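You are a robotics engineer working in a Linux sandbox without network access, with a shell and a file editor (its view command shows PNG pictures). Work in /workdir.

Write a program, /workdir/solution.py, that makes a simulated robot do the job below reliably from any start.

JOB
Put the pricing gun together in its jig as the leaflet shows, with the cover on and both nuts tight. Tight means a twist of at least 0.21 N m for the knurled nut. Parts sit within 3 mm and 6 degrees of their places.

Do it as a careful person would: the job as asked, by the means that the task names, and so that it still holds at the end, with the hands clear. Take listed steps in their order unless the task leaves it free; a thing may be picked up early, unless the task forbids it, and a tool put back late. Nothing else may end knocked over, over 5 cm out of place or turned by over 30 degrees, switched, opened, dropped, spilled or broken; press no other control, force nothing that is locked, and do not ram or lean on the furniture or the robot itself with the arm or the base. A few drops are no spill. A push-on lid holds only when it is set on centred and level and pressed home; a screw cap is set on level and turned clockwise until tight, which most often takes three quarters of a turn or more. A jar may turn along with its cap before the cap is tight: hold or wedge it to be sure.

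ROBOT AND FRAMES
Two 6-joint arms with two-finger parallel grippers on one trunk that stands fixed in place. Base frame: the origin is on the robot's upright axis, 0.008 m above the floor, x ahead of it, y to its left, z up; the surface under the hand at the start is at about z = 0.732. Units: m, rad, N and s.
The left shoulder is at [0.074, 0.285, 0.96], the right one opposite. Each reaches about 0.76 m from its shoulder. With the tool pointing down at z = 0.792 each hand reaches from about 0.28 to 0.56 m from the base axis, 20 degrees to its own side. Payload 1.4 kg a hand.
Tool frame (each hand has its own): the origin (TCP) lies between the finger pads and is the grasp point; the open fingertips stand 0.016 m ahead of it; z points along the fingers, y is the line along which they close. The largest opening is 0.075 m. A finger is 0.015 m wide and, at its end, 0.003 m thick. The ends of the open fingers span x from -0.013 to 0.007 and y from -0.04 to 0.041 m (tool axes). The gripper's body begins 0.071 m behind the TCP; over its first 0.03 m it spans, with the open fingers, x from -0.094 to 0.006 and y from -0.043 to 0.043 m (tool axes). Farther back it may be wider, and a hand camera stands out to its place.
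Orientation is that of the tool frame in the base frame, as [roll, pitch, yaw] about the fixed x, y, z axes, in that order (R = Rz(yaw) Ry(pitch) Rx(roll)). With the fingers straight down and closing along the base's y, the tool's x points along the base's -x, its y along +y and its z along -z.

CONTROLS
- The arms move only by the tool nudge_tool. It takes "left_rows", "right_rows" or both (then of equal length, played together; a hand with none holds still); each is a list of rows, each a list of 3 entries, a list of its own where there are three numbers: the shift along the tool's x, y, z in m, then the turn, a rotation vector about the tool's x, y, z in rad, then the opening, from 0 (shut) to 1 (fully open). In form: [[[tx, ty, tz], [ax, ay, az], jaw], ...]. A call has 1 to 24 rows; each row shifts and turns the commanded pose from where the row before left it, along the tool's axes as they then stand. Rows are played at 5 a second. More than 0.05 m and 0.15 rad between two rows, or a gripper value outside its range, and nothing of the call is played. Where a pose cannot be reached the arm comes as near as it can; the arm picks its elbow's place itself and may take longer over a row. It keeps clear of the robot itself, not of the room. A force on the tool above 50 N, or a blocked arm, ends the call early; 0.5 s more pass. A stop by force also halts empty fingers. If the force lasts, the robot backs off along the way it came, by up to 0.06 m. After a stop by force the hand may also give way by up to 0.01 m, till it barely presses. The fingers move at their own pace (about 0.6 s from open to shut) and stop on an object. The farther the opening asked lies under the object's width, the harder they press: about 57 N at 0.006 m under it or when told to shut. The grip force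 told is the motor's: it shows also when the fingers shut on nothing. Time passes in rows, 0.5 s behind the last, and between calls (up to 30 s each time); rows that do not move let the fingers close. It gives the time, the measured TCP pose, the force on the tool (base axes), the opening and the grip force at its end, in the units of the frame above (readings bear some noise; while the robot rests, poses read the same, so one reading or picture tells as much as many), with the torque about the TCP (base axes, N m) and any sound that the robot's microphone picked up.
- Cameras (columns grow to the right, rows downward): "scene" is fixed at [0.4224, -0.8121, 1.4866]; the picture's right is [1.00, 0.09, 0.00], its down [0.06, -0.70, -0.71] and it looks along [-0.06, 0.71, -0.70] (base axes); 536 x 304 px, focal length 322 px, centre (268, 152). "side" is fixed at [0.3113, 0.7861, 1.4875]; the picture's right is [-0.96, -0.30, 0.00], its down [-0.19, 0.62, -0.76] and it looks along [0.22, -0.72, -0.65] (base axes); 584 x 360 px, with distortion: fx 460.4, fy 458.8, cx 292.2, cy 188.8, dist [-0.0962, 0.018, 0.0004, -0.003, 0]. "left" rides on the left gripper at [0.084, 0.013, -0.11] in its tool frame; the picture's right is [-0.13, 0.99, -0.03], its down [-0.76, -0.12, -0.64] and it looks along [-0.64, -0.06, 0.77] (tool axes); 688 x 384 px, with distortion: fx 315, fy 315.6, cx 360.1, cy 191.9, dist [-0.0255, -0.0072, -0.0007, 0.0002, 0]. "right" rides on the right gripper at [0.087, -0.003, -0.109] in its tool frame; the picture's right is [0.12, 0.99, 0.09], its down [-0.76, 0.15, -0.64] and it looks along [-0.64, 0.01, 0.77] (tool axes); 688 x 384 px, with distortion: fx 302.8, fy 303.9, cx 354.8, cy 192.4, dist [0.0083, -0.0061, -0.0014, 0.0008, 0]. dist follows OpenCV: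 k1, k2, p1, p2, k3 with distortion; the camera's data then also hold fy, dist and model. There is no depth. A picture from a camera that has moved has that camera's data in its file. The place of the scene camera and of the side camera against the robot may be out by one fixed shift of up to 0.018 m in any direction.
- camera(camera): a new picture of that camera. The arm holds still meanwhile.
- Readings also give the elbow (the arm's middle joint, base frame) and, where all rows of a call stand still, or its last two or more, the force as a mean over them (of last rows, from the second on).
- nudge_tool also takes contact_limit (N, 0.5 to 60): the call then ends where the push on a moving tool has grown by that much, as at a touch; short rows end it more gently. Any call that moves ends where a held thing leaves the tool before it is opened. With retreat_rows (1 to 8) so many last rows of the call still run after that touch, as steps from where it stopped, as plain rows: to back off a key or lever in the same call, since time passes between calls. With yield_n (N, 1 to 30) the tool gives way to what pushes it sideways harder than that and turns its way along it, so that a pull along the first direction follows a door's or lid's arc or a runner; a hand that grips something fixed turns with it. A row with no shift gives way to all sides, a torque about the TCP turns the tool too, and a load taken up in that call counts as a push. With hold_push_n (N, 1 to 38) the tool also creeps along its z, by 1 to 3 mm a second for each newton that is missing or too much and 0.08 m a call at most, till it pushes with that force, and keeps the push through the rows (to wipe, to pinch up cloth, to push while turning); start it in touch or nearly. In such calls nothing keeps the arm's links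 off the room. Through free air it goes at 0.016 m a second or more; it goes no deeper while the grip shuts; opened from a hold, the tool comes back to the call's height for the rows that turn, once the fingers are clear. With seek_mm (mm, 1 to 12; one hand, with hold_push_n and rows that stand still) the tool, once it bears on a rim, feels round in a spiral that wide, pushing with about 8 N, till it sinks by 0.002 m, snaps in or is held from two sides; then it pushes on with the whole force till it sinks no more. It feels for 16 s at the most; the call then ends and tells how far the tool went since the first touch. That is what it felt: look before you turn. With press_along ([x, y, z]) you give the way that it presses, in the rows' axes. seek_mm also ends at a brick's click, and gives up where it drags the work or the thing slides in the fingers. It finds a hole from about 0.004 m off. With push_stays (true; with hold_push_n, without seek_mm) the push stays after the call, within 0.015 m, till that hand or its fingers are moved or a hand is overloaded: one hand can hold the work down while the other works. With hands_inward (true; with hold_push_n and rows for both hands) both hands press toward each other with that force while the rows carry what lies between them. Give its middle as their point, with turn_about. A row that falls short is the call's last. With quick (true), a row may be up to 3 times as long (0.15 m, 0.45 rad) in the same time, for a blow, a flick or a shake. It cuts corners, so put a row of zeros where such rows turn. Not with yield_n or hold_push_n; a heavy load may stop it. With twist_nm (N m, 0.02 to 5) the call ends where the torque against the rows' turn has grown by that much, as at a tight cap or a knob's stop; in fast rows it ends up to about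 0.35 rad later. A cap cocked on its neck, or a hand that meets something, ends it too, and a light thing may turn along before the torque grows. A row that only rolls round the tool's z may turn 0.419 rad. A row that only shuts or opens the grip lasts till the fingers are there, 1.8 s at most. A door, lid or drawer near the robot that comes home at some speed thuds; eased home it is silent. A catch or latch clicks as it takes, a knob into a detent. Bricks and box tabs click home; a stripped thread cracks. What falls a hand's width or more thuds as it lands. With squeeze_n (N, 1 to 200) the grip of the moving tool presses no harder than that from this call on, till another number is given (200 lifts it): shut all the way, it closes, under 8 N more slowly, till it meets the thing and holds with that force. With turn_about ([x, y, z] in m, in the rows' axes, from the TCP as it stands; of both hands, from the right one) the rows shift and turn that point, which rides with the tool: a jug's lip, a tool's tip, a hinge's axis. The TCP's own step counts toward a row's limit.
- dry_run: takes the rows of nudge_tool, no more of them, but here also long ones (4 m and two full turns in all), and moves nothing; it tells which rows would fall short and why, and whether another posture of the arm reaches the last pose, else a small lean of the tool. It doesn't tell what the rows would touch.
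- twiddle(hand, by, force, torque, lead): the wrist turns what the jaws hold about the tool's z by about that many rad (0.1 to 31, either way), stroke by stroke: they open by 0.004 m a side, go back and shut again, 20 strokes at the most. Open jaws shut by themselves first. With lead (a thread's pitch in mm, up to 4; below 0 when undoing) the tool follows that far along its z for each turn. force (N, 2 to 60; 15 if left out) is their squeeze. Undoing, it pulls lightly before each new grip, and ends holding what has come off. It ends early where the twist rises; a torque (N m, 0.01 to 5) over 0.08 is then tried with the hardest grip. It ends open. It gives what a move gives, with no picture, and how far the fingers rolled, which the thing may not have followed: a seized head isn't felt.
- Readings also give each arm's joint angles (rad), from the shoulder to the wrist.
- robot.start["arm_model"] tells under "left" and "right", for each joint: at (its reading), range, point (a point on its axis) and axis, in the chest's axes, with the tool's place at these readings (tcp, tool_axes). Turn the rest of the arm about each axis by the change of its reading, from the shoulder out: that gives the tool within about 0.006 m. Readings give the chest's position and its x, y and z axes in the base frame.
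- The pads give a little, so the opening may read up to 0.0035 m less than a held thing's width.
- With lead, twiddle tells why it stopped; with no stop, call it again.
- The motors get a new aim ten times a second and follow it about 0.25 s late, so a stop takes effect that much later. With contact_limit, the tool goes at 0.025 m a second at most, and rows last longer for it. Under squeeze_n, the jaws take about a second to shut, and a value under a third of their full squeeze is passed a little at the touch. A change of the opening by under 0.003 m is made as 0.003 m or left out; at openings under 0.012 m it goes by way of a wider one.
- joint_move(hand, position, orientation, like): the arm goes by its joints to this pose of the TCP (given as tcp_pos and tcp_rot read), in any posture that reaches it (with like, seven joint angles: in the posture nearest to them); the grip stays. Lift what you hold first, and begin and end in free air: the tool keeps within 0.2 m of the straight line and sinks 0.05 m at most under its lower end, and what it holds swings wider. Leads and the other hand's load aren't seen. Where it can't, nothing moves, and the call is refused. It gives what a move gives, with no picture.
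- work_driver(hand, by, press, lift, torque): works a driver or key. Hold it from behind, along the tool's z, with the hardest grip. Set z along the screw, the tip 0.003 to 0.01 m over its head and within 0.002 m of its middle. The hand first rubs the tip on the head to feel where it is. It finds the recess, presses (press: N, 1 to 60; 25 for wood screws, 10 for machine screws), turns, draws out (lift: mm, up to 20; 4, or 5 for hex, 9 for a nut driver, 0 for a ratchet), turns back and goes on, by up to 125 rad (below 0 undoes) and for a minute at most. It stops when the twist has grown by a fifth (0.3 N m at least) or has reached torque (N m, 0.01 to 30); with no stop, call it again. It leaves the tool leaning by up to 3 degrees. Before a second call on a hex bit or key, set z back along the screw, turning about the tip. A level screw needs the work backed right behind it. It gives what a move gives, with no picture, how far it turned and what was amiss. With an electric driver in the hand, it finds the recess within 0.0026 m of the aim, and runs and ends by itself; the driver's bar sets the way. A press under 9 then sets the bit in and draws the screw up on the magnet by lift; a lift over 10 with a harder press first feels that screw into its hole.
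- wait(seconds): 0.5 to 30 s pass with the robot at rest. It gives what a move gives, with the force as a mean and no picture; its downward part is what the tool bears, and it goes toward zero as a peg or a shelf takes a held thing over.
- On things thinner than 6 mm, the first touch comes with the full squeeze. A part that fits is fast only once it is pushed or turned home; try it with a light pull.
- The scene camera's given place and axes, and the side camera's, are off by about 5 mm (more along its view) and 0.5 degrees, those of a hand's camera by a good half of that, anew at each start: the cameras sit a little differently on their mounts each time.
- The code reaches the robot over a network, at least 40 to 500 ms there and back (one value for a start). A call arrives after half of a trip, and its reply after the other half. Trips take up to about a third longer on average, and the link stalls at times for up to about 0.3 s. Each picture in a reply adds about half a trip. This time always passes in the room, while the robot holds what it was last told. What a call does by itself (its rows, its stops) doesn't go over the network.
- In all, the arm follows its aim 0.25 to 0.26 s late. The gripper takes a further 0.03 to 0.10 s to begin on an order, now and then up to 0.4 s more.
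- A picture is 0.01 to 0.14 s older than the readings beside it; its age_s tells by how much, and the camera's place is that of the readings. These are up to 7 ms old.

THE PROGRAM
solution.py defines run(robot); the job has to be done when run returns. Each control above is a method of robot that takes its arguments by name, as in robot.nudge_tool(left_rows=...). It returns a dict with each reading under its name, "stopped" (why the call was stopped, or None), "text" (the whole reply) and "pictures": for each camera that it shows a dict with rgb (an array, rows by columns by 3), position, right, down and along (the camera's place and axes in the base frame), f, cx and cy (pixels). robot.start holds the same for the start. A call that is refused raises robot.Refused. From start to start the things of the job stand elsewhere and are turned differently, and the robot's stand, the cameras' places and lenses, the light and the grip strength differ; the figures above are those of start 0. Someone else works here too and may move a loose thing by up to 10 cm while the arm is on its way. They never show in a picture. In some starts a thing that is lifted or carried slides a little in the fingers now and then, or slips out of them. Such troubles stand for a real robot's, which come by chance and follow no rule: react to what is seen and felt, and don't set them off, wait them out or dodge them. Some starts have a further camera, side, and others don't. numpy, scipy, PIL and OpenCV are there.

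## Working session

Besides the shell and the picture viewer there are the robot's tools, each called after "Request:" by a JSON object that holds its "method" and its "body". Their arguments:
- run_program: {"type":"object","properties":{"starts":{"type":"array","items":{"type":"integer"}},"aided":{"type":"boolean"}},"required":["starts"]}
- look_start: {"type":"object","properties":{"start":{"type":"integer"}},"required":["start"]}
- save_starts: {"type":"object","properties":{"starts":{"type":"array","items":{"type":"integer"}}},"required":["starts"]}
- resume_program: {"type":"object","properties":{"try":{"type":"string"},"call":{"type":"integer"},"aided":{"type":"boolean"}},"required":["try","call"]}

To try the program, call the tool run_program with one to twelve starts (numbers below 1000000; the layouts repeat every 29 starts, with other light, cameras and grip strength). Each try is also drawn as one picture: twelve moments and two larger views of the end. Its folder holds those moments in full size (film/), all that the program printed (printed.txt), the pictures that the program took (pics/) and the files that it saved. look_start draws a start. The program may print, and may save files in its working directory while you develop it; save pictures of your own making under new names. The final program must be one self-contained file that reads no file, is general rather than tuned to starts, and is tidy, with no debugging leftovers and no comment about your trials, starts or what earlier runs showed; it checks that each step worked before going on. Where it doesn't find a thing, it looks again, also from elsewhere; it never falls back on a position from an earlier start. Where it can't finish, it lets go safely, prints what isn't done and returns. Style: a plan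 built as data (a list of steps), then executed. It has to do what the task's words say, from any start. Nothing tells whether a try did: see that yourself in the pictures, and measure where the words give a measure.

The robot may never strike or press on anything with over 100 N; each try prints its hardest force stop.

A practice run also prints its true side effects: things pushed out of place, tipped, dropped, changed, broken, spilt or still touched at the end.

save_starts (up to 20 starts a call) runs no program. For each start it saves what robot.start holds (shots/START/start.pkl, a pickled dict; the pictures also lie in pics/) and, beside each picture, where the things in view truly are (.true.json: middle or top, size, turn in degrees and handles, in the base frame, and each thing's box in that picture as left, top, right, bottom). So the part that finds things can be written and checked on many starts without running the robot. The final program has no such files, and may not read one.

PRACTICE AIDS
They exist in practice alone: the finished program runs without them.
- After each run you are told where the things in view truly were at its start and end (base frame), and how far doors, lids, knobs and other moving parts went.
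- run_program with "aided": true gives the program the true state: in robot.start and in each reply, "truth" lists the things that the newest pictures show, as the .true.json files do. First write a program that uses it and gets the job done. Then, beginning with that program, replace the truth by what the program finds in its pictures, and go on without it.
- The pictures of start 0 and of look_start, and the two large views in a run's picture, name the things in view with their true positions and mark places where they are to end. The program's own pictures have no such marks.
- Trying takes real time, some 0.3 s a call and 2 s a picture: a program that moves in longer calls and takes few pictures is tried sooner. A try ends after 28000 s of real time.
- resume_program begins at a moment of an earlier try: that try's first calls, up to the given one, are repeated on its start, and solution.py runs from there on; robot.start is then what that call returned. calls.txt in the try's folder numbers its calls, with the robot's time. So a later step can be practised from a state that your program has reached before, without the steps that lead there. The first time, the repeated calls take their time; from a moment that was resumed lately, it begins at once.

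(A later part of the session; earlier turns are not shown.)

```bash
cd /workdir && cat src/e_world.py src/e_x_find.py
```

```text
# ---------------------------------------------------------------- what is known about the work

WORK_AREA = np.array([[0.17, -0.6], [0.8, 0.6]])
TABLE_HEIGHT = 0.736
CELL = 1.5 * MM
MARGINS = {0: 30.0, 1: 10.0, 2: 4.0, 4: 1.2, 7: 0.4}


def level_grid(cell, height):
    x, y = (np.arange(*ends, cell) for ends in WORK_AREA.T)
    return np.stack(np.broadcast_arrays(x, y[:, None], height), -1)


def cells_of(points, image):
    """Flat indices of the points in a map of the work area."""
    column, row = np.moveaxis(np.round((points[..., :2] - WORK_AREA[0]) / CELL).astype(int), -1, 0)
    return np.ravel_multi_index((row, column), image.shape, mode="clip")


def disc(radius):
    return cv2.getStructuringElement(cv2.MORPH_ELLIPSE, (2 * radius + 1,) * 2)


def twists(frame, points, axes):
    """The steps that a frame makes when it is turned about each of the axes."""
    return np.hstack([np.cross(axes, frame[:3, 3] - points) @ frame[:3, :3], axes @ frame[:3, :3]]).T


def carried(doubt, source, frame):
    """A doubt about the source frame's pose, as a doubt about a frame that is fixed to it."""
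    axes = source[:3, :3].T
    steps = np.hstack([np.vstack([(axes @ frame[:3, :3]).T, np.zeros((3, 3))]), twists(frame, source[:3, 3], axes)])
    return steps @ doubt @ steps.T


class Thing:
    """A part: its pose where that is known, its seat once it is fitted, and what went wrong with it so far."""

    def __init__(self, kind):
        self.kind = kind
        self.frame = self.seat = self.last_place = None
        self.score, self.mistakes, self.shunned = 0.0, [], []

    def lose(self, near):
        self.frame, self.seat, self.last_place = None, None, near[:3, 3]


class World:
    """The shell is the landmark: each picture of it improves its place, the parts' size and the arms' errors."""

    def __init__(self, rig):
        self.rig = rig
        self.size = MM
        self.shell = pose(UP * (TABLE_HEIGHT + BOARD_THICKNESS * MM))
        self.doubt, self.clutter = None, np.zeros(level_grid(CELL, 0).shape[:2], np.float32)
        self.sightings, self.board_colours = [], {}
        self.things = [Thing(kind) for kind in (COVER, TRIGGER, ROLL, HEAD, FEED, INK, GUIDE, NUT, NUT)]
        for arm in rig.arms:
            guess = inverse(arm.mount)
            doubt = carried(spread(0.0025, 0.0025, 0.0035, *[0.3 * DEG] * 3), np.eye(4), guess)
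            picture = Picture(rig.robot.start["pictures"][arm.hand])
            arm.mount = inverse(locate(picture, open_fingers(arm.hand), guess, doubt, MM).seen)

    @property
    def closed(self):
        return any(thing.kind is COVER and thing.seat for thing in self.things)

    @property
    def landmark(self):
        return CLOSED_GUN if self.closed else SHELL.shape

    def in_shell(self, x, y, z, yaw=0.0):
        return self.shell @ pose(np.array([x, y, z]) * self.size, turn(UP * yaw))

    def beyond_board(self, points):
        """How far the points lie outside the board's edge."""
        flat = apply(inverse(self.shell), points)[..., :2] / self.size
        return np.maximum(BOARD[0] - flat, flat - BOARD[2]).max(-1) * self.size

    def outward(self, point):
        """The heading that leads off the board across the edge nearest to the point."""
        flat = apply(inverse(self.shell), point)[:2] / self.size
        return yaw_of(self.shell) + np.argmax(np.r_[flat - BOARD[2], BOARD[0] - flat]) * np.pi / 2

    def ground(self, points):
        return self.shell[2, 3] - BOARD_THICKNESS * self.size * (self.beyond_board(points) > 0)

    def shoot(self, arm):
        for _ in range(3):
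            picture = Picture(self.rig.robot.camera(camera=arm.hand)["pictures"][arm.hand])
            if arm.has_rested(picture):
                break
        picture.arm, picture.joints, picture.frame = arm, arm.joints, arm.tool @ arm.mount
        picture.set_reference(BOARD_COLOUR)
        for each, margin in ((self.rig.other(arm), 21), (arm, 7)):
            for piece in gripper_pieces(each.opening):
                corners = apply(inverse(picture.frame) @ each.tool, piece)
                if corners[:, 2].min() > 0.02:
                    paint(picture.hidden, picture.project(corners), hull=True)
            picture.hidden = cv2.dilate(picture.hidden, np.ones((margin, margin), np.uint8))
        return picture

    def look(self, arm):
        picture = self.shoot(arm)
        self.anchor(picture)
        return picture

    def known(self, but=None):
        """The parts whose poses are known, brought up to date."""
        for thing in self.things:
            if thing.seat:
                thing.frame = self.in_shell(*thing.seat)
        for arm in self.rig.arms:
            if arm.held:
                arm.held.frame = arm.tool @ arm.hold
        return [thing for thing in self.things if thing is not but and thing.frame is not None]

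    def missing(self):
        return [thing for thing in self.things if thing not in self.known()]

    def blockers(self, picture, but=None):
        """The parts that may hide something in the picture."""
        return [(thing.kind.shape, inverse(picture.frame) @ thing.frame) for thing in self.known(but)
                if thing.kind is NUT or not self.closed]

    def effects(self, arm, joints, frame):
        """How a thing seems to step with each unknown, and the doubt that the joints' play leaves."""
        _, points, axes = chain(arm.hand, joints + arm.errors[:6])
        by_joint = -twists(frame, points + arm.errors[6:], axes)
        first = 5 + 9 * self.rig.arms.index(arm)
        steps = np.zeros((6, 23))
        steps[:3, :3], steps[5, 3] = frame[:3, :3].T, 1
        steps[:3, 4] = (inverse(frame) @ arm.tool_at(joints) @ arm.mount)[:3, 3]
        steps[:, first:first + 6], steps[:3, first + 6:first + 9] = by_joint, -frame[:3, :3].T
        return steps, by_joint @ by_joint.T * JOINT_PLAY ** 2 + spread(*[0.5 * MM] * 3, *[0.1 * DEG] * 3)

    def anchor(self, picture):
        """Fits the landmark in the picture and, if it shows well, places the camera by it."""
        arm = picture.arm
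        picture.frame = arm.tool_at(picture.joints) @ arm.mount
        self.balance(picture)
        guess = inverse(picture.frame) @ self.shell
        steps, play = self.effects(arm, picture.joints, self.shell)
        doubt = steps @ self.doubt @ steps.T + play + spread(MM, MM, 0, 0, 0, 0.4 * DEG)
        others = self.blockers(picture)
        fit = locate(picture, self.landmark, guess, doubt, self.size, others)
        if fit.support < 0.6 and fit.visible > 0.15:
            start = fit_silhouette(picture, self.landmark, guess, 4 * doubt, self.size, likeness(picture, "blue"), others)
            fit = max(fit, Fit(picture, self.landmark, start, guess, 4 * doubt, self.size, others),
                      key=lambda each: each.support)
        picture.anchored = fit.support > 0.5 and fit.count > 40
        if picture.anchored:
            self.sightings = [old for old in self.sightings
                              if old[0] is not arm or np.abs(old[1] - picture.joints).max() > 0.04]
            self.sightings.append((arm, picture.joints, fit, self.size))
            picture.sighting = fit, self.size
            self.calibrate()
        picture.fit = fit  # DEV
        self.place(picture)

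    def place(self, picture):
        """Sets the camera's pose, and the way from what it shows to the poses that its arm has to be given."""
        by_arm = picture.arm.tool_at(picture.joints) @ picture.arm.mount
        picture.frame = self.shell @ inverse(self.rescaled(*picture.sighting)) if picture.anchored else by_arm
        picture.to_arm = by_arm @ inverse(picture.frame)

    def balance(self, picture):
        """Takes the board's colour in the picture as the measure for all other colours."""
        grid = np.stack(np.meshgrid(*np.linspace(BOARD[0], BOARD[2], 50).T), -1).reshape(-1, 2)
        pixels = picture.pixels(apply(self.shell, at_height(grid, 0) * self.size))
        pixels = pixels[picture.shows(pixels)]
        colours = sample(picture.soft, pixels) if len(pixels) else np.zeros((0, 3))
        colours = colours[colours.max(1) < 1.1 * colours[:, 1] + 4]
        if len(colours) > 25:
            self.board_colours[picture.arm] = np.median(colours, 0)
        picture.set_reference(self.board_colours.get(picture.arm, BOARD_COLOUR))

    def rescaled(self, fit, size):
        return pose(fit.seen[:3, 3] * self.size / size, fit.seen[:3, :3])

    def calibrate(self):
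        sigmas = np.r_[0.02, 0.02, 0.01, 0.08, 0.025, np.tile(np.r_[[1.3 * DEG] * 3, [2.5 * DEG] * 3, [2 * MM] * 3], 2)]
        for _ in range(3):
            stiffness = np.diag(sigmas ** -2.0)
            pull = -stiffness @ np.r_[np.zeros(4), self.size / MM - 1, np.ravel([a.errors for a in self.rig.arms])]
            for arm, joints, fit, size in self.sightings:
                steps, play = self.effects(arm, joints, self.shell)
                miss = step_between(inverse(arm.tool_at(joints) @ arm.mount) @ self.shell, self.rescaled(fit, size))
                trust = fit.information @ np.linalg.inv(np.eye(6) + play @ fit.information)
                stiffness += steps.T @ trust @ steps
                pull += steps.T @ trust @ miss
            self.doubt = np.linalg.inv(stiffness)
            change = self.doubt @ pull
            move = shifted(self.shell, change[:3]) @ pose(rotation=turn(UP * change[3])) @ inverse(self.shell)
            for thing in self.known():
                thing.frame = move @ thing.frame
            self.shell = pose(self.shell[:3, 3] + change[:3], turn(UP * (yaw_of(self.shell) + change[3])))
            self.size *= 1 + change[4]
            for arm, more in zip(self.rig.arms, change[5:].reshape(2, 9)):
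                arm.errors = arm.errors + more

    def map_clutter(self, pictures):
        """Notes how deep each cell lies within the places where no picture shows the bare table."""
        grid = level_grid(CELL, self.shell[2, 3] - BOARD_THICKNESS * self.size)
        beyond = self.beyond_board(grid)
        bare = (beyond < 0.005) | (Relief(self).heights[7] > self.shell[2, 3] + 0.002)
        for picture in pictures:
            pixels = picture.pixels(grid)
            shown = picture.shows(pixels) & (np.linalg.norm(grid - picture.frame[:3, 3], axis=2) < 0.65)
            tones = np.stack([sample(tone, pixels) for tone in picture.tones], -1)
            rim = shown & (np.abs(beyond - 0.03) < 0.02)
            if rim.sum() > 3000:
                light, red, blue = np.moveaxis(tones - np.median(tones[rim], 0), 2, 0)
                plain = shown & (np.hypot(1.5 * red, blue) < 0.11) & (np.abs(light + 0.2) < 0.5)
                bare |= cv2.blur(plain.astype(np.float32), (11, 11)) > 0.75
        taken = cv2.dilate(cv2.erode((~bare).astype(np.uint8), disc(7)), disc(17))
        self.clutter = cv2.distanceTransform(taken, cv2.DIST_L2, 3) * CELL


class Relief:
    """The height of everything known on the table, widened by several margins."""

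    def __init__(self, world, but=None):
        heights = world.ground(level_grid(CELL, 0)).astype(np.float32)
        solids = [(SHELL.shape, world.shell), (JIG, world.shell)]
        solids += [(thing.kind.shape, thing.frame) for thing in world.known(but)]
        for shape, frame in solids:
            for outline, low, high in shape.prisms + [(ring(*each[:3]), *each[3:]) for each in shape.cylinders]:
                ends = [apply(frame, at_height(outline, z) * world.size) for z in (low, high)]
                mask = np.zeros(heights.shape, np.uint8)
                paint_prism(mask, *((end[:, :2] - WORK_AREA[0]) / CELL for end in ends))
                np.maximum(heights, np.max(ends, (0, 1))[2], out=heights, where=mask > 0)
        self.heights = {margin: cv2.dilate(heights, disc(margin)) for margin in MARGINS}
        self.clutter = world.clutter

    def under(self, points, margin=0):
        return self.heights[margin].ravel()[cells_of(points, self.clutter)]

    def crowding(self, points, aloof=0):
        """A cost for each set of points that comes near something; aloof points also want room beneath them."""
        cells = cells_of(points, self.clutter)
        total = 120 * self.clutter.ravel()[cells].max(-1)
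        for margin, cost in MARGINS.items():
            total += cost * np.any(points[..., 2] - aloof * margin * CELL < self.heights[margin].ravel()[cells], -1)
        return total


# ---------------------------------------------------------------- finding parts

RECOGNISED, SUSPECTED = 0.5, 0.25


def top_view(picture, colour, grid):
    """For each cell of a level grid: if it shows, how much it looks like the colour and like red, and how light it is."""
    in_camera = apply(inverse(picture.frame), grid)
    pixels = picture.project(in_camera)
    steep = np.linalg.norm(in_camera, axis=2) < 2.6 * (picture.frame[2, 3] - grid[..., 2]) + 0.08
    shown = (picture.shows(pixels) & (in_camera[..., 2] > 0.05) & steep).astype(np.float32)
    patches, reds = (sample(likeness(picture, name), pixels) * shown for name in (colour, "red"))
    return np.array([shown, patches, reds, sample(picture.tones[0], pixels)])


def mean(image, mask):
    return cv2.filter2D(image, -1, np.float32(mask / mask.sum()), borderType=cv2.BORDER_CONSTANT)


def matches(view, kind, scale):
    """For each cell of a top view: how well the kind's colour and outline match there, and at what yaw."""
    shown, patches, reds, light = view
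    half = int(1.1 * kind.extent * scale) + 5

    def stencil(outline):
        mask = np.zeros((2 * half + 1,) * 2, np.float32)
        paint(mask, outline @ turn(UP * yaw)[:2, :2].T * scale + half)
        return mask

    best, best_yaw = np.zeros((2,) + shown.shape, np.float32)
    for yaw in np.arange(0, 360, 360 if kind.round else 12) * DEG:
        inner = stencil(kind.outline)
        outer = cv2.dilate(inner, np.ones((9, 9))) - cv2.dilate(inner, np.ones((3, 3)))
        hole = stencil(ring(*kind.marks[0]) * 0.7) * kind.round if kind.marks else 0
        face = mean(patches + 0.6 * (1 - shown) * (kind is COVER), inner - hole)
        match = face - mean(patches + 0.4 * (1 - shown), outer)
        if kind.round:
            match = np.minimum(match, 0.5) * (0.5 + 4 * (mean(light, inner - hole) - mean(light, hole))).clip(0.2, 1.5)
        if kind is HEAD:
            match = 0.5 * match + 2 * face * (mean(reds, stencil(ring(*kind.marks[2]))) - 3 * mean(reds, outer))
        best_yaw[match > best] = yaw
        best = np.maximum(best, match)
    return best, best_yaw


def spots(pictures, kind, ground, size):
    """Rough poses of the kind on which the pictures agree, the likeliest first, each with the picture to check it in."""
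    cell = float(np.clip(kind.extent / 8, 1.5, 4.0)) * MM
    grid = level_grid(cell, ground + kind.height * size)
    views = np.array([top_view(picture, kind.colour, grid) for picture in pictures])
    shown = np.array([mean(view[0], disc(int(kind.extent * size / cell))) ** 4 for view in views])
    if kind is COVER:
        views = [views.sum(0) / np.maximum(views[:, 0].sum(0), 1)]
    match, yaw = map(np.array, zip(*(matches(view, kind, size / cell) for view in views)))
    nearness = np.float32([1 / np.linalg.norm(grid - picture.frame[:3, 3], axis=2) for picture in pictures])
    slack = int(0.009 / cell) + 1
    nearby = ndimage.maximum_filter(match, (1, 2 * slack + 1, 2 * slack + 1))
    weights = (shown + 0.3 * nearby) * nearness ** 2
    agreed = cv2.blur(np.sum(nearby * weights, 0) / (weights.sum(0) + 3), (slack, slack))
    merit = match * (shown + (0.001 if kind is COVER else 0.1)) * nearness ** 2
    agreed[agreed < 0.999 * ndimage.maximum_filter(agreed, 5)] = 0
    while agreed.max() > 0.03:
        row, column = np.unravel_index(agreed.argmax(), agreed.shape)
        around = cv2.circle(np.zeros(agreed.shape), (int(column), int(row)), 2 * slack, 1, -1)
        index, *best = np.unravel_index((merit * around).argmax(), merit.shape)
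        frame = pose([*grid[tuple(best)][:2], ground], turn(UP * yaw[(index % len(yaw), *best)]))
        yield agreed[row, column], frame, pictures[index]
        agreed[around > 0] = 0
        cv2.circle(agreed, (int(best[1]), int(best[0])), slack + int(min(kind.extent + 6, 60) * size / cell), 0, -1)


def rested(world, picture, kind, frame):
    """The pose moved along the line of sight till the part touches the board or the table."""
    sight = frame[:3, 3] - picture.frame[:3, 3]
    hull = apply(frame, kind.hull * world.size)
    shifts = np.arange(-0.03, 0.03, 0.0002)[:, None] * sight / -sight[2]
    gaps = ((hull + shifts[:, None])[..., 2] - world.ground(hull + shifts[:, None])).min(1)
    return shifted(frame, shifts[np.argmax(gaps <= 0)])


def resemblance(picture, kind, fit, size):
    """From 0 to 1: the edges agree, enough of them show, and the top is even and of the right colour."""
    face = at_height(inset(kind.outline, min(kind.extent / 3.3, 5)), kind.height)
    pixels = picture.project(apply(fit.seen, face * size))
    pixels = pixels[picture.shows(pixels)]
    if len(pixels) < 2:
        return 0.0
    colour, light = sample(likeness(picture, kind.colour), pixels).mean(), sample(picture.tones[0], pixels)
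    score = fit.support * min(max(fit.visible / 0.7, fit.count / 100), 1) * min(0.7 + 2 * colour, 1)
    if kind.round:
        hole = picture.project(apply(fit.seen, at_height(ring(*kind.marks[0]) * 0.55, kind.height) * size))
        depth = light.mean() - np.percentile(sample(picture.tones[0], hole), 30)
        score *= np.clip(0.6 + 3 * depth, 0.5, 1) * np.clip(1.25 - 2.5 * light.std(), 0.6, 1)
    if kind is HEAD:
        dot = picture.project(apply(fit.seen, at_height(ring(*kind.marks[2][:2], 2.5), kind.height) * size))
        score *= min(0.5 + sample(likeness(picture, "red"), dot).mean(), 1)
    return score


def inspect(world, picture, thing, rough):
    """Fits a loose part near a rough pose: flat, across the board's edge, or else propped up; gives a score and the pose."""
    kind, size = thing.kind, world.size
    others, to_camera = world.blockers(picture, but=thing), inverse(picture.frame)
    top, spin = apply(rough, UP * kind.height * size), 1e-3 if kind.round else 0.1
    play = MM if picture.anchored else 2 * MM

    def fitted(frame, heading, *sigmas):
        pivot = pose(apply(frame, UP * kind.height * size), turn(UP * heading))
        doubt = carried(spread(3 * MM, 3 * MM, *sigmas, spin), pivot, frame)
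        fit = locate(picture, kind.shape, to_camera @ frame, doubt, size, others)
        return resemblance(picture, kind, fit, size), picture.frame @ fit.seen

    def propped(heading, lean, sideways, handicap):
        axes = turn(turn(UP * heading)[:, 1] * lean) @ turn(UP * yaw_of(flat))
        guess = rested(world, picture, kind, pose(top - axes[:, 2] * kind.height * size, axes))
        score, frame = fitted(guess, heading, 2 * MM, sideways, steepest / 6)
        return (score - handicap) * (lean_of(frame) > steepest / 4), rested(world, picture, kind, frame)

    def anyhow():
        doubt, guess = spread(0.012, 0.012, 0.015, 0.15, 0.12, 0.12), to_camera @ rough
        start = fit_silhouette(picture, kind.shape, guess, doubt, size, likeness(picture, kind.colour))
        fit = locate(picture, kind.shape, start, doubt / 9, size)
        return resemblance(picture, kind, fit, size) - 0.1, picture.frame @ fit.seen

    fits = [(0, rough)]
    for drop in (0, BOARD_THICKNESS * size):
        level = world.shell[2, 3] - drop
        flat = pose([*picture.on_level(picture.pixels(top), level + kind.height * size)[0, :2], level], turn(UP * yaw_of(rough)))
        beyond = world.beyond_board(apply(flat, kind.hull * size))
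        if beyond.min() > -7 * play if drop else beyond.mean() < 5 * play:
            for yaw in {TRIGGER: (0, 180), HEAD: (0, 90, 180, 270)}.get(kind, (0,)):
                fits.append(fitted(stepped(flat, [0, 0, 0, 0, 0, yaw * DEG]), 0, 0.7 * play, 0.006, 0.006))
    score, flat = best_of(fits)
    beyond, steepest = world.beyond_board(apply(flat, kind.hull * size)), min(BOARD_THICKNESS / kind.extent, 0.7)
    if score < 0.85 and kind.extent > 10 and beyond.min() < 5 * play and beyond.mean() > -9 * play:
        fits += [propped(world.outward(flat[:3, 3]), share * steepest, 0.02, 0.05) for share in (0.35, 0.6, 0.85)]
    if best_of(fits)[0] < 0.8 and kind.extent > 50:
        fits.append(anyhow())
    elif best_of(fits)[0] < 0.55 and kind.extent > 10:
        fits += [propped(heading, 0.8 * steepest, steepest / 4, 0.15) for heading in np.arange(6) * np.pi / 3]
    return best_of(fits)


def covers(world, kind, frame, point):
    x, y, _ = apply(inverse(frame), point) / world.size
    return cv2.pointPolygonTest(kind.outline.astype(np.float32), (x, y), True) > -3


def find(world, pictures, thing):
    """Looks for a loose part in the pictures and notes its pose if it is there; gives the places where it may be."""
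    kind, found = thing.kind, [(0, None)]

    def rivals(frame):
        return [other for other in world.known(but=thing) if covers(world, other.kind, other.frame, frame[:3, 3])]

    def free(frame, score):
        return not ((kind.extent < 50 or score < 0.6) and covers(world, SHELL, world.shell, frame[:3, 3])
                    or any(other.kind is kind or other.score > score for other in rivals(frame)))

    for match, rough, picture in islice((spot for spot in spots(pictures, kind, world.shell[2, 3], world.size)
                                         if free(spot[1], 0.72)), 5):
        bonus = 0.6 * min(match, 0.3) - 0.18
        if found[0][0] > 0.9 + bonus:
            break
        score, frame = inspect(world, picture, thing, rough)
        score += bonus - 0.08 * sum(distance(frame, old) < 0.012 for old in thing.mistakes)
        if free(frame, score):
            found = sorted(found + [(score, frame)], key=lambda each: -each[0])
    if found[0][0] > RECOGNISED:
        for other in rivals(found[0][1]):
            other.frame = None
        thing.score, thing.frame = found[0]
    note("find", kind.name, [round(float(s), 2) for s, _ in found[:3]], None if found[0][1] is None else (found[0][1][:3, 3] * 1e3, round(yaw_of(found[0][1]) / DEG), round(lean_of(found[0][1]) / DEG)))  # DEV
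    return [frame[:3, 3] for score, frame in found if score > SUSPECTED]


def height_over(world, picture, thing, seat):
    """How high a part stands right over its seat; infinite if the picture does not show it there."""
    frame, slack = world.in_shell(*seat), 0.35 * MM if picture.anchored else 2 * MM
    doubt = spread(slack, slack, 4 * MM, *[min(0.01, 0.5 / thing.kind.extent)] * 3)
    fit = locate(picture, thing.kind.shape, inverse(picture.frame) @ frame, doubt, world.size, world.blockers(picture, thing))
    note("  over", thing.kind.name, fit.support, fit.count, step_between(frame, picture.frame @ fit.seen) / np.repeat([MM, DEG], 3), picture.anchored)  # DEV
    return (picture.frame @ fit.seen)[2, 3] - frame[2, 3] if fit.support > 0.5 and fit.count > 20 else np.inf


def held_pose(world, picture):
    """The pose of the part in the hand that took the picture. If it has slid in the fingers, its hold is renewed."""
    arm = picture.arm
    guess, tool = inverse(arm.mount) @ arm.hold, picture.frame @ inverse(arm.mount)
    pinch = pose(apply(tool, PAD), pointing(heading_of(tool), 0.0))

    def fitted(*sigmas):
        return locate(picture, arm.held.kind.shape, guess, carried(spread(*sigmas), pinch, tool @ arm.hold), world.size)

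    fit = fitted(2 * MM, 0.7 * MM, 0.8 * MM, 0.4 * DEG, DEG, DEG)
    note("  hold", fit.support, fit.visible, step_between(np.eye(4), arm.mount @ fit.seen @ inverse(arm.hold)) / np.repeat([MM, DEG], 3))  # DEV
    if fit.support < 0.75:
        slid = fitted(3.5 * MM, 0.7 * MM, 2 * MM, DEG, 3 * DEG, DEG)
        note("  slid?", slid.merit, fit.merit, slid.shift, step_between(np.eye(4), arm.mount @ slid.seen @ inverse(arm.hold)) / np.repeat([MM, DEG], 3))  # DEV
        if slid.merit > max(fit.merit + 0.2, 0.6) and slid.shift > 2:
            note("  SLID")  # DEV
            fit, arm.hold = slid, arm.mount @ slid.seen
    return picture.frame @ fit.seen
```

```bash
cd /workdir && cat src/f_plan.py src/h_main.py exp/dev.py
```

```text
# ---------------------------------------------------------------- choosing grasps

TILTS = np.arange(-10, 56, 5) * DEG
HEADINGS = np.arange(-180, 180, 10) * DEG
TRAVEL_HEIGHT = 0.085
PARKED = (0.27, 0.34, 0.1, 0.0)
PICK_GAP, RELEASE_GAP = 0.016, 0.008


def hand_points(width, gap):
    """Points all over the gripper and its camera, with the fingers on a part and opened by the gap."""
    cube = np.array([(x, y, z) for x in (-13, 13) for y in (-23, 23) for z in (-20, 5)]) * MM
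    camera = apply(pose([0.083, 0, -0.109], turn([0, -0.7, 0])), cube)
    shares = np.linspace(0, 1, 7)[:, None, None]
    points = gripper_pieces(width)[:4]
    for piece in gripper_pieces(width + gap) + [camera]:
        first, second = np.triu_indices(len(piece), 1)
        points.append((piece[first] + shares * (piece[second] - piece[first])).reshape(-1, 3))
    return np.unique(np.vstack(points).round(4), axis=0).astype(np.float32)


def grip_poses(kind, size):
    """The tool's poses in the part's frame, by grip, tilt and heading; a round part has every heading."""
    poses = []
    for x, y, heading, _ in kind.grips:
        axes = pointing(HEADINGS if kind.round else np.array([heading * DEG]), TILTS[:, None])
        tools = np.zeros(axes.shape[:2] + (4, 4)) + np.eye(4)
        tools[..., :3, :3] = axes
        tools[..., :2, 3] = np.array([x, y]) * size - (axes @ PAD)[..., :2]
        tools[..., 2, 3] = kind.spare * size - (axes[..., 2, :] @ gripper_pieces(0.0)[0].T).min(-1)
        poses.append(tools)
    return np.array(poses)


def strain(arm, tools, top):
    """A cost for each pose of the tool, the higher the nearer a joint comes to its end there or above it."""
    raised = tools.copy()
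    raised[..., 2, 3] = top
    roll = arm.joints_for(tools)[..., 5]
    room = np.minimum(arm.leeway(tools), arm.leeway(raised, stretched=-0.2))
    body = tools[..., :2, 3] - 0.04 * tools[..., :2, 0]
    apart = np.hypot((body[..., 0] - 0.35).clip(0), (body[..., 1] * SIDES[arm.hand] + PARKED[1]).clip(0))
    return np.where((room > 0) & (apart > 0.16), 8 * np.exp(-np.abs(room) / 0.07) + 0.3 * roll ** 2, np.inf)


class Access:
    """How well each arm can hold a part at one place, by grip and tilt, each at its best heading."""

    def __init__(self, world, relief, kind, frame, seating=False):
        self.frame, self.tools = frame, frame @ grip_poses(kind, world.size)
        costs = np.array([strain(arm, self.tools, world.shell[2, 3] + TRAVEL_HEIGHT) for arm in world.rig.arms])
        for index, (*_, width) in enumerate(kind.grips):
            reached = np.isfinite(costs[:, index]).any(0)
            tools = self.tools[index, reached].astype(np.float32)
            points = hand_points(width * world.size, RELEASE_GAP if seating else PICK_GAP)
            placed = points @ tools[:, :3, :3].transpose(0, 2, 1) + tools[:, None, :3, 3]
            costs[:, index, reached] += relief.crowding(placed, aloof=points[:, 2] < -0.005)
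        easy_tilt = 0.6 if not seating else 0.18 if kind is NUT else 0.24
        self.each = costs + ((TILTS[:, None] - 0.05) / easy_tilt) ** 2
        self.headings, self.costs = self.each.argmin(-1), self.each.min(-1)

    def tool(self, arm, grip, tilt):
        return self.tools[grip, tilt, self.headings[arm, grip, tilt]]


class Transfer:
    """The best way to take a part at one place and put it down at another; shunned adds to the costs."""

    def __init__(self, world, kind, source, target, shunned=()):
        costs = source.costs + target.costs
        for arm, grip, tilt in shunned:
            costs[arm, grip, max(tilt - 1, 0):tilt + 2] += 2.5
        self.choice = np.unravel_index(costs.argmin(), costs.shape)
        self.cost, self.arm = costs[self.choice], world.rig.arms[self.choice[0]]
        self.width = kind.grips[self.choice[1]][3] * world.size
        self.take, self.put = source.tool(*self.choice), target.tool(*self.choice)
        self.origin, self.stopover = source.frame, None


def free_places(world, relief, kind):
    """Poses on the board at which the part would lie clear of everything, the handiest first."""
    around = np.vstack([at_height(inset(kind.outline, -10), 1), kind.hull + UP, UP]) * world.size
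    yaws = np.arange(0, 360, 360 if kind.round else 45 if kind is HEAD else 30) * DEG
    frames = [world.in_shell(x, y, 0, yaw) for x in range(-225, 226, 25) for y in range(-195, -20, 25) for yaw in yaws]
    points = np.array([apply(frame, around) for frame in frames])
    clear = (relief.crowding(points) < 0.3) & (world.beyond_board(points).max(1) < 0.003)
    return sorted((frame for frame, ok in zip(frames, clear) if ok),
                  key=lambda frame: np.hypot(frame[0, 3] - 0.33, frame[1, 3]))[:16 if kind.round else 40]


def plan_transfer(world, thing, seat, detour=5.0):
    """Straight to the seat, or first to a free place if that is easier by more than the detour costs."""
    kind, relief = thing.kind, Relief(world, but=thing)
    source, target = Access(world, relief, kind, thing.frame), Access(world, relief, kind, seat, seating=True)
    best = Transfer(world, kind, source, target, thing.shunned)
    least = best.cost - detour + 30 * (lean_of(thing.frame) > 0.1)
    for frame in free_places(world, relief, kind) if least > source.costs.min() + target.costs.min() else ():
        between = Access(world, relief, kind, frame)
        first = Transfer(world, kind, source, between, thing.shunned)
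        total = first.cost + Transfer(world, kind, between, target).cost
        if total < least:
            best, least, first.stopover = first, total, frame
    return best


def spare_place(world, arm):
    """A tool pose and a place at which the arm can put down what it holds: a free one, or else where it lay."""
    kind, transfer, relief = arm.held.kind, arm.transfer, Relief(world, but=arm.held)
    places = (Access(world, relief, kind, frame) for frame in free_places(world, relief, kind))
    options = [(-place.costs[transfer.choice], place.tool(*transfer.choice), place.frame) for place in places]
    return best_of(options + [(-8, transfer.take, transfer.origin)])[1:]


def longest_stroke(world, nut, seat):
    """The arm, its first tool pose and the angle of the widest clockwise turn that the nut can be given in one go."""
    access, strokes = Access(world, Relief(world, but=nut), NUT, seat), []
    for index, tilt in np.ndindex(2, len(TILTS)):
        costs = access.each[index, 0, tilt]
        labels, count = ndimage.label(costs < max(5, access.each.min() + 3))
        for label in range(1, count + 1):
            run = np.flatnonzero(labels == label)
            merit = min(len(run), 20) - 2 * costs[run].mean()
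            strokes.append((merit, world.rig.arms[index], access.tools[0, tilt, run[-1]], np.ptp(HEADINGS[run])))
    return best_of(strokes)[1:]


# ---------------------------------------------------------------- the job

PLAN = [
    ("find the jig and the parts", Fitter.get_bearings, ()),
    ("lay the nuts ready", Fitter.lay_ready, (NUT, [(*stud, THREAD_START) for stud in STUDS])),
    ("fit the print head", Fitter.fit, (HEAD, (-91.93, 1.06, FLOOR, 0.0), PIN_TOP)),
    ("fit the ink roller", Fitter.fit, (INK, (*PINS["ink"], FLOOR), PIN_TOP)),
    ("fit the feed wheel", Fitter.fit, (FEED, (*PINS["feed"], FLOOR), PIN_TOP)),
    ("fit the label roll", Fitter.fit, (ROLL, (*HUB, FLOOR), PIN_TOP)),
    ("fit the guide roller", Fitter.fit, (GUIDE, (*PINS["guide"], FLOOR), PIN_TOP)),
    ("fit the trigger", Fitter.fit, (TRIGGER, (31.03, -23.38, FLOOR, -0.2 * DEG), PIN_TOP)),
    ("put the cover on", Fitter.fit, (COVER, (0.0, 0.0, WALL, 0.0), 24.0)),
    ("screw on the nut at the head", Fitter.screw_on, (STUDS[0],)),
    ("screw on the nut at the handle", Fitter.screw_on, (STUDS[1],)),
    ("take the hands clear", Fitter.stand_clear, ()),
]
ATTEMPTS = 10


def carry_out(fitter, skill, arguments):
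    """Repeats a step till its own checks pass; after several failures the bearings are taken anew."""
    for attempt in range(ATTEMPTS):
        try:
            fitter.free_hands()
            if attempt == 5:
                fitter.get_bearings()
            skill(fitter, *arguments)
            return True
        except (Trouble, fitter.rig.robot.Refused) as trouble:
            print(f"  {trouble}")
            note("TROUBLE", trouble)  # DEV
    return False


def run(robot):
    fitter = Fitter(robot)
    for index, (goal, skill, arguments) in enumerate(PLAN):
        print(goal)
        note("STEP", goal, _spy.now()); checkpoint(fitter)  # DEV
        if not carry_out(fitter, skill, arguments):
            carry_out(fitter, Fitter.stand_clear, ())
            print("Not done:", "; ".join(step[0] for step in PLAN[index:-1]) or goal)
            return
    print("The pricing gun is together, with both nuts tight.")


import pickle as _pk, time as _tm
class _Spy:
    def __init__(s,r): s._r=r;s.start=r.start;s.Refused=r.Refused;s.log=[('start',{},s._strip(r.start))]
    def _strip(s,o): return dict(o,pictures={c:{k:v for k,v in p.items() if k!='rgb'} for c,p in o.get('pictures',{}).items()})
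    def now(s): return [e[2]['time'] for e in s.log if 'time' in e[2]][-1]
    def __getattr__(s,n):
        def call(**k):
            t=_tm.time();o=getattr(s._r,n)(**k);s.log.append((n,k,dict(s._strip(o),real=_tm.time()-t)))
            extra=[l for l in o['text'].split('\n') if n!='camera' and not l.startswith(('time','left_','right_','chest','left joints','right joints'))]
            if extra: note('  !!',extra)
            return o
        return call
_spy=None
def checkpoint(w):
    W=w.world;A=w.rig.arms
    S=dict(arms=[{k:v for k,v in a.__dict__.items() if k not in('held','transfer')} for a in A],size=W.size,shell=W.shell,doubt=W.doubt,clutter=W.clutter.astype(np.float16),
      sight=[(A.index(a),j,f.__dict__,s) for a,j,f,s in W.sightings],things=[{k:v for k,v in t.__dict__.items() if k!='kind'} for t in W.things])
    import zlib;open('state%d.pkl'%(len(_spy.log)-1),'wb').write(zlib.compress(_pk.dumps(S)))
def restore(robot,S):
    import zlib;S=_pk.loads(zlib.decompress(S))
    def make(c,d): o=c.__new__(c);o.__dict__.update(d);return o
    rig=make(Rig,dict(robot=robot,arms=[make(Arm,dict(d,held=None,transfer=None)) for d in S['arms']]))
    W=make(World,dict(rig=rig,size=S['size'],shell=S['shell'],doubt=S['doubt'],clutter=S['clutter'].astype(np.float32),board_colours={}))
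    W.things=[make(Thing,dict(Thing(k).__dict__,**d)) for k,d in zip((COVER,TRIGGER,ROLL,HEAD,FEED,INK,GUIDE,NUT,NUT),S['things'])]
    W.sightings=[(rig.arms[a],j,make(Fit,f),s) for a,j,f,s in S['sight']]
    return make(Fitter,dict(rig=rig,world=W,sways=cycle((0.0,0.35,-0.35))))
def note(*a):
    with np.printoptions(precision=2,suppress=True,linewidth=200): print(len(_spy.log)-1 if _spy else '',*[round(float(x),2) if isinstance(x,(float,np.floating)) else x for x in a],file=open('dbg.txt','a'))
_run=run
def run(robot):
    global _spy
    _spy=_Spy(robot);t=_tm.time()
    try: _run(_spy)
    finally: _pk.dump(_spy.log,open('log.pkl','wb'));note('real s',_tm.time()-t,'cpu',_tm.process_time())
```

```bash
cd /workdir && ls runs | tail -15 && grep -n "strokes" runs/023_start80/dbg.txt && awk '/STEP screw on the nut at the handle/{f=1} f' runs/023_start80/dbg.txt | cut -c1-170 | head -70
```

```text
020_start74
021_start74
022_start68
023_start75
023_start76
023_start77
023_start78
023_start79
023_start80
023_start81
023_start82
023_start83
023_start84
023_start85
023_start86
219:233 strokes left 200.0 10.0
297:292 strokes left 140.0 30.0
316:330 strokes left 140.0 30.0
321:339 strokes left 140.0 30.0
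326:348 strokes left 140.0 30.0
331:360 strokes left 140.0 30.0
336:397 strokes left 150.0 25.0
272 STEP screw on the nut at the handle 400.0
272 plan nut right 24.96 5.35 False
275  sight nut 0.84 [ 2.51  1.89 -0.19 -0.1   0.09 -0.  ] True
277  sight nut 0.73 [-0.19  0.66 -0.32 -0.08  0.02 -0.  ] True
278  at grip [-0.31 -0.07 -0.73] [-1.2 -0.9  2. ]
279  shut 22.3 22.8
280   hold 0.7 0.61 [-2.83 -0.29  2.29  0.01  0.67 -0.01]
280   slid? 0.74 0.68 1.84 [-4.42 -0.23  4.59 -0.02 -0.01  0.01]
282   hold 0.56 0.64 [-0.17  0.34  0.35  0.06  0.17 -0.08]
282   slid? 0.69 0.56 0.76 [-3.33  0.22  4.49 -0.19 -0.65  0.06]
282  hover [ -4.28  -1.86 -21.74] [-0.09 -1.09  0.04] True
284   hold 0.61 0.64 [-0.61  0.29  0.81 -0.01  0.21 -0.03]
284   slid? 0.67 0.6 0.4 [-1.95  0.18  2.78 -0.25 -0.47  0.09]
284  hover [-1.27  0.4   4.66] [-0.02 -0.36  0.01] True
286   hold 0.61 0.63 [-0.77  0.12  1.04 -0.1   0.17  0.03]
286   slid? 0.64 0.6 0.54 [-2.58  0.16  3.59 -0.19 -0.58  0.07]
286  hover [-0.97 -0.5   1.64] [ 0.09  0.18 -0.05] True
288   hold 0.57 0.62 [ 0.51  0.24 -0.52  0.02  0.28 -0.03]
288   slid? 0.67 0.57 0.56 [-2.56  0.11  3.33 -0.03 -0.14 -0.  ]
288  TRY nut miss [-0.34 -1.05  1.6 ] lag [ 3.46  1.43 11.08] [-1.4 -2.   1.6]
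290   hold 0.57 0.6 [-0.45  0.54  0.7   0.07  0.75 -0.09]
290   slid? 0.69 0.57 0.75 [-2.47  0.17  2.3  -0.14  2.33  0.03]
290  PUSH nut miss [-4.03 -2.78  6.19] lag [4.94 2.86 7.17] [4.9 3.3 2. ]
290   over nut 0.64 46.99 [-0.06 -0.01 -0.05 -0.19 -0.25 -0.  ] True
292   over nut 0.63 77.0 [-0.13  0.17 -0.3  -0.29 -0.44  0.  ] True
292 strokes left 140.0 30.0
296  aim [ 1.25 -0.7   1.73] True
298  swing 2.44 True open -0.49 [11.3 -5.7  0.5] [ 1.56 -1.48  2.52  0.25  0.18 -0.44]
298   twist 0.01 0.08
299  swing 0.0 True open 16.61 [-5.7  4.   1.5] [-0.6   1.33  0.69 -0.64  0.27  0.07]
300  aim [-3.28  2.63 -4.89] True
301  swing 2.44 True open -0.49 [-9.9  3.   0.6] [-4.45  3.2  -0.03 -0.57 -0.89 -0.06]
301   twist 0.14 0.08
302  swing 0.0 True open 16.31 [ 6.4 -8.3  2. ] [ 7.7   3.99 -9.7  -0.69  1.54  2.09]
309  swing 2.44 True open -0.49 [-14.9   2.7   4.1] [ -9.36 -11.88   1.36   2.36  -1.44  -1.63]
309   twist 0.12 0.08
310  swing 0.0 True open 15.61 [ 2.4 -1.9  0. ] [-7.32 -1.31  5.48  0.03 -1.47 -0.66]
318  swing 2.44 True open -2.69 [12.2 -5.4  1.3] [-8.94 11.38  0.93 -2.33 -2.07  1.74]
318   twist -0.06 0.08
319  swing 0.0 True open 16.61 [ 9.7 -6.4  0.6] [-6.16 -2.09  3.06  0.3  -1.35 -1.  ]
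325  aim [ 0.  0. -0.] False
327  swing 0.15 True open -22.79 [-6.8  8.2  1.1] [-4.88  6.49  7.09 -1.46 -1.36 -0.21]
328 TROUBLE the fingers lost the nut
330   over nut 0.83 94.22 [  1.81 -15.47  -4.59   0.1   -0.03   0.01] False
330 strokes left 140.0 30.0
333  aim [-0.  0.  0.] False
336  swing 0.15 True open -22.81 [ 9. -8. -1.] [ 1.   -4.53 -0.3   0.64 -0.07 -0.57]
337 TROUBLE the fingers lost the nut
339   over nut 0.83 93.02 [  0.06 -15.24  -5.02   0.34  -0.19  -0.01] False
339 strokes left 140.0 30.0
342  aim [-0.  0. -0.] False
345  swing 0.15 True open -22.81 [ 8.4 -7.9 -0.5] [ 0.9  -5.56 -0.15  0.75 -0.7  -0.57]
346 TROUBLE the fingers lost the nut
348   over nut 0.84 94.83 [  1.68 -16.54  -4.32   0.37  -0.12  -0.01] False
348 strokes left 140.0 30.0
351  aim [0. 0. 0.] False
357  swing 0.15 True open -22.81 [11.  -8.5 -1.4] [-3.99 -0.74  1.45 -0.15 -0.69 -0.42]
358 TROUBLE the fingers lost the nut
360   over nut 0.77 86.0 [  1.05 -15.83  -5.07   0.2   -0.15  -0.  ] False
360 strokes left 140.0 30.0
363  aim [-0. -0. -0.] False
366  swing 0.15 True open -22.81 [10.9 -9.7 -1.7] [ 0.26 -4.17 -0.01  0.78 -0.19 -0.42]
367 TROUBLE the fingers lost the nut
397   over nut 0.85 94.0 [ 0.07  0.88 -3.49 -0.4   0.4  -0.  ] True
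397 strokes left 150.0 25.0
400  aim [ 0.61 -0.16  1.44] True
404  swing 0.15 True open -0.7 [-6.8  6.2  0.8] [ 2.35  0.13  0.02 -0.04 -0.13  0.06]
404   twist -0.09 0.08
405  swing 0.3 True open -0.7 [ 0.9 -0.9  1.7] [ 0.06  0.7   0.53 -0.23 -0.18 -0.32]
405   twist 0.14 0.08
```

```bash
cd /workdir && for s in 75 76 77 78 79 81 82 84 85; do echo "== $s"; grep -E "strokes|twist|TIGHT| aim" runs/023_start$s/dbg.txt | awk '{ if ($2=="twist") printf "%s ", $3; else if ($2=="aim") printf "A "; else if ($2=="strokes") printf "\n[%s %s %s] ", $3,$4,$5; else printf "TIGHT" }'; echo; done | cut -c1-900
```

```text
== 75

[left 210.0 -0.0] A 0.11 A 0.04 0.1 0.09 0.07 A 0.09 0.09 0.06 0.04 A 0.09 0.12 0.03 0.04 0.11 0.09 0.06 0.03 0.1 0.05 0.07 0.05 A 0.06 0.11 0.09 0.05 0.08 0.12 0.21 0.18 0.45 0.42 0.49 0.71 TIGHT
[right 150.0 5.0] A 0.09 A 0.04 0.04 0.08 0.13 A 0.03 0.07 0.08 0.02 A 0.04 0.09 0.12 0.09 A 0.01 -0.01 0.01 0.01 0.04 0.07 0.04 0.05 0.03 0.03 A 0.1 0.07 0.18 0.26 0.31 0.47 0.48 TIGHT
== 76

[left 140.0 30.0] A 0.15 A 0.2 0.17 0.19 -0.06 A 0.15 0.16 0.17 0.15 A 0.16 0.13 0.19 0.17 A 0.2 0.3 A 0.73 TIGHT
[right 140.0 20.0] A 0.2 A -0.02 0.07 0.03 0.07 A 0.06 0.05 0.18 0.13 A 0.03 0.05 0.15 0.14 A 0.02 0.36 A 0.76 TIGHT
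== 77

[left 200.0 10.0] A 0.07 A 0.14 0.12 0.08 0.06 A 0.15 0.02 0.08 0.07 A 0.23 0.33 A 0.61 TIGHT
[right 110.0 30.0] A 0.21 A 0.19 0.17 -0.11 0.17 A 0.21 0.08 0.24 0.25 A -0.01 0.21 0.16 0.23 A 0.22 0.17 0.16 0.18 A 0.16 0.37 A 0.45 0.46 0.57 0.69 TIGHT
== 78

[left 180.0 15.0] A 0.18 A 0.1 0.08 0.19 0.1 A -0.0 0.2 0.15 0.19 A 0.15 0.06 A 0.38 0.42 0.14 0.52 0.6 TIGHT
[right 130.0 25.0] A 0.14 A 0.12 0.12 0.02 0.12 A 0.09 0.12 0.1 0.1 A 0.06 0.05 0.14 0.01 A 0.06 0.03 0.13 0.1 A 0.3 0.48 0.54 TIGHT
== 79

[left 210.0 -0.0] A 0.27 A 0.11 0.06 0.07 0.07 0.07 0.12 0.11 0.08 0.11 0.1 0.1 A 0.02 0.14 0.1 0.08 0.1 0.11 0.12 0.1 0.07 A 0.09 0.1 0.12 -0.02 0.09 0.1 0.04 0.11 0.11 A 0.03 0.1 0.08 0.09 -0.02 0.14 0.1 0.07 0.06 A 0.1 0.08 0.13 0.1 0.07 0.08 0.09 0.11 0.07 A 0.07 0.07 0.05 0.1 0.09 0.08 0.08 -0.01 0.05 A 0.1 0.13 0.08 0.06 0.09 0.04 0.12 0.09 0.08 A 0.06 0.09 0.11 0.1 0.07 0.0 0.13 0.07 0.09 A 0.08 0.09 0.1 0.09 0.08 0.07 0.08 0.06 0.06 A 0.09 0.11 0.07 0.06 0.1 0.16 0.34 0.46 0.64 TIGHT
[left 210.0 10.0] A 0.16 A 0.1 0.03 0.05 0.11 A 0.05 0.12 0.08 0.05 A 0.06 0.1 0.12 0.14 0.11 0.11 0.21 0.29 0.37 0.46 0.55 0.57 TIGHT
== 81

[left 210.0 5.0] A 0.07 A 0.1 0.07 0.08 0.09 A 0.09 0.03 0.11 0.19 A 0.26 A 0.57 0.65 TIGHT
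[right 150.0 10.0] A 0.14 A 0.09 0.09 0.11 0.07 A 0.08 0.09 0.04 0.11 A 0.14 0.04 0.3 A 0.31 0.38 0.64 TIGHT
== 82

[left 210.0 15.0] A 0.03 A 0.16 0.19 0.06 0.14 A 0.13 0.09 0.06 0.17 A A 0.26 0.22 0.43 0.43 0.47 0.31 0.62 0.58 TIGHT
[right 170.0 -0.0] A 0.06 A 0.1 0.1 0.11 0.07 A 0.1 0.09 0.08 0.09 A 0.06 0.06 0.08 0.08 A 0.24 0.23 0.37 0.51 0.58 TIGHT
== 84

[left 160.0 20.0] A 0.18 A 0.23 0.16 0.12 0.21 A 0.21 0.22 0.18 0.15 A 0.2 0.21 0.17 -0.05 A 0.19 0.04 0.11 0.09 0.12 0.15 0.32 0.35 0.53 0.47 0.52 0.59 TIGHT
[right 110.0 30.0] A 0.2 A -0.01 0.23 0.24 A 0.01 0.13 0.08 0.15 0.16 0.23 A 0.14 0.09 0.12 0.19 0.21 A 0.09 0.1 0.11 0.09 0.26 A 0.12 0.12 0.1 0.13 0.18 0.21 A 0.08 0.17 0.13 0.25 0.2 0.17 A 0.18 0.14 0.19 0.04 0.27 A 0.09 0.11 0.14 0.09 0.26 0.04 0.15 -0.06 A 0.03 0.1 0.1 0.01 0.16 A 0.13 0.07 0.12 0.21 0.11 A 0.09 0.12 0.19 0.18 -0.02 A 0.11 0.06 0.24 0.13 0.24 0.19 0.17 0.18 A 0.08 0.15 0.18 0.08 0.24 A 0.1 0.15 0.12 0.04 0.06 0.29 A 0.08 0.08 0.13 0.02 0.15 -0.07 A 0.1 0.08 0.16 0.17 0.21 A 0.15 0.14 0.1 0.16 0.23 A 0.09 0.08 0.09 0.13 0.19 0.06 A 0.18 0.32 0.44 0.46 0.55 0.66 TIGHT
== 85

[left 210.0 5.0] A 0.06 A 0.12 0.04 0.04 0.07 A 0.12 0.01 0.08 0.06 A 0.13 0.05 0.11 0.08 0.09 0.06 0.07 0.04 0.11 0.05 0.06 0.05 A 0.08 0.12 0.06 0.03 0.04 0.05 0.04 0.03 0.21 A 0.16 0.33 0.41 0.36 0.48 0.61 TIGHT
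[right 140.0 10.0] A 0.04 A 0.11 0.13 0.14 0.08 A 0.14 0.15 0.18 0.04 A 0.12 0.17 0.09 0.1 A 0.11 0.09 0.13 0.09 0.07 0.09 0.11 0.11 0.11 0.15 0.13 A 0.08 0.15 0.12 0.13 0.09 0.1 A 0.3 0.4 0.36 0.52 0.58 TIGHT
```

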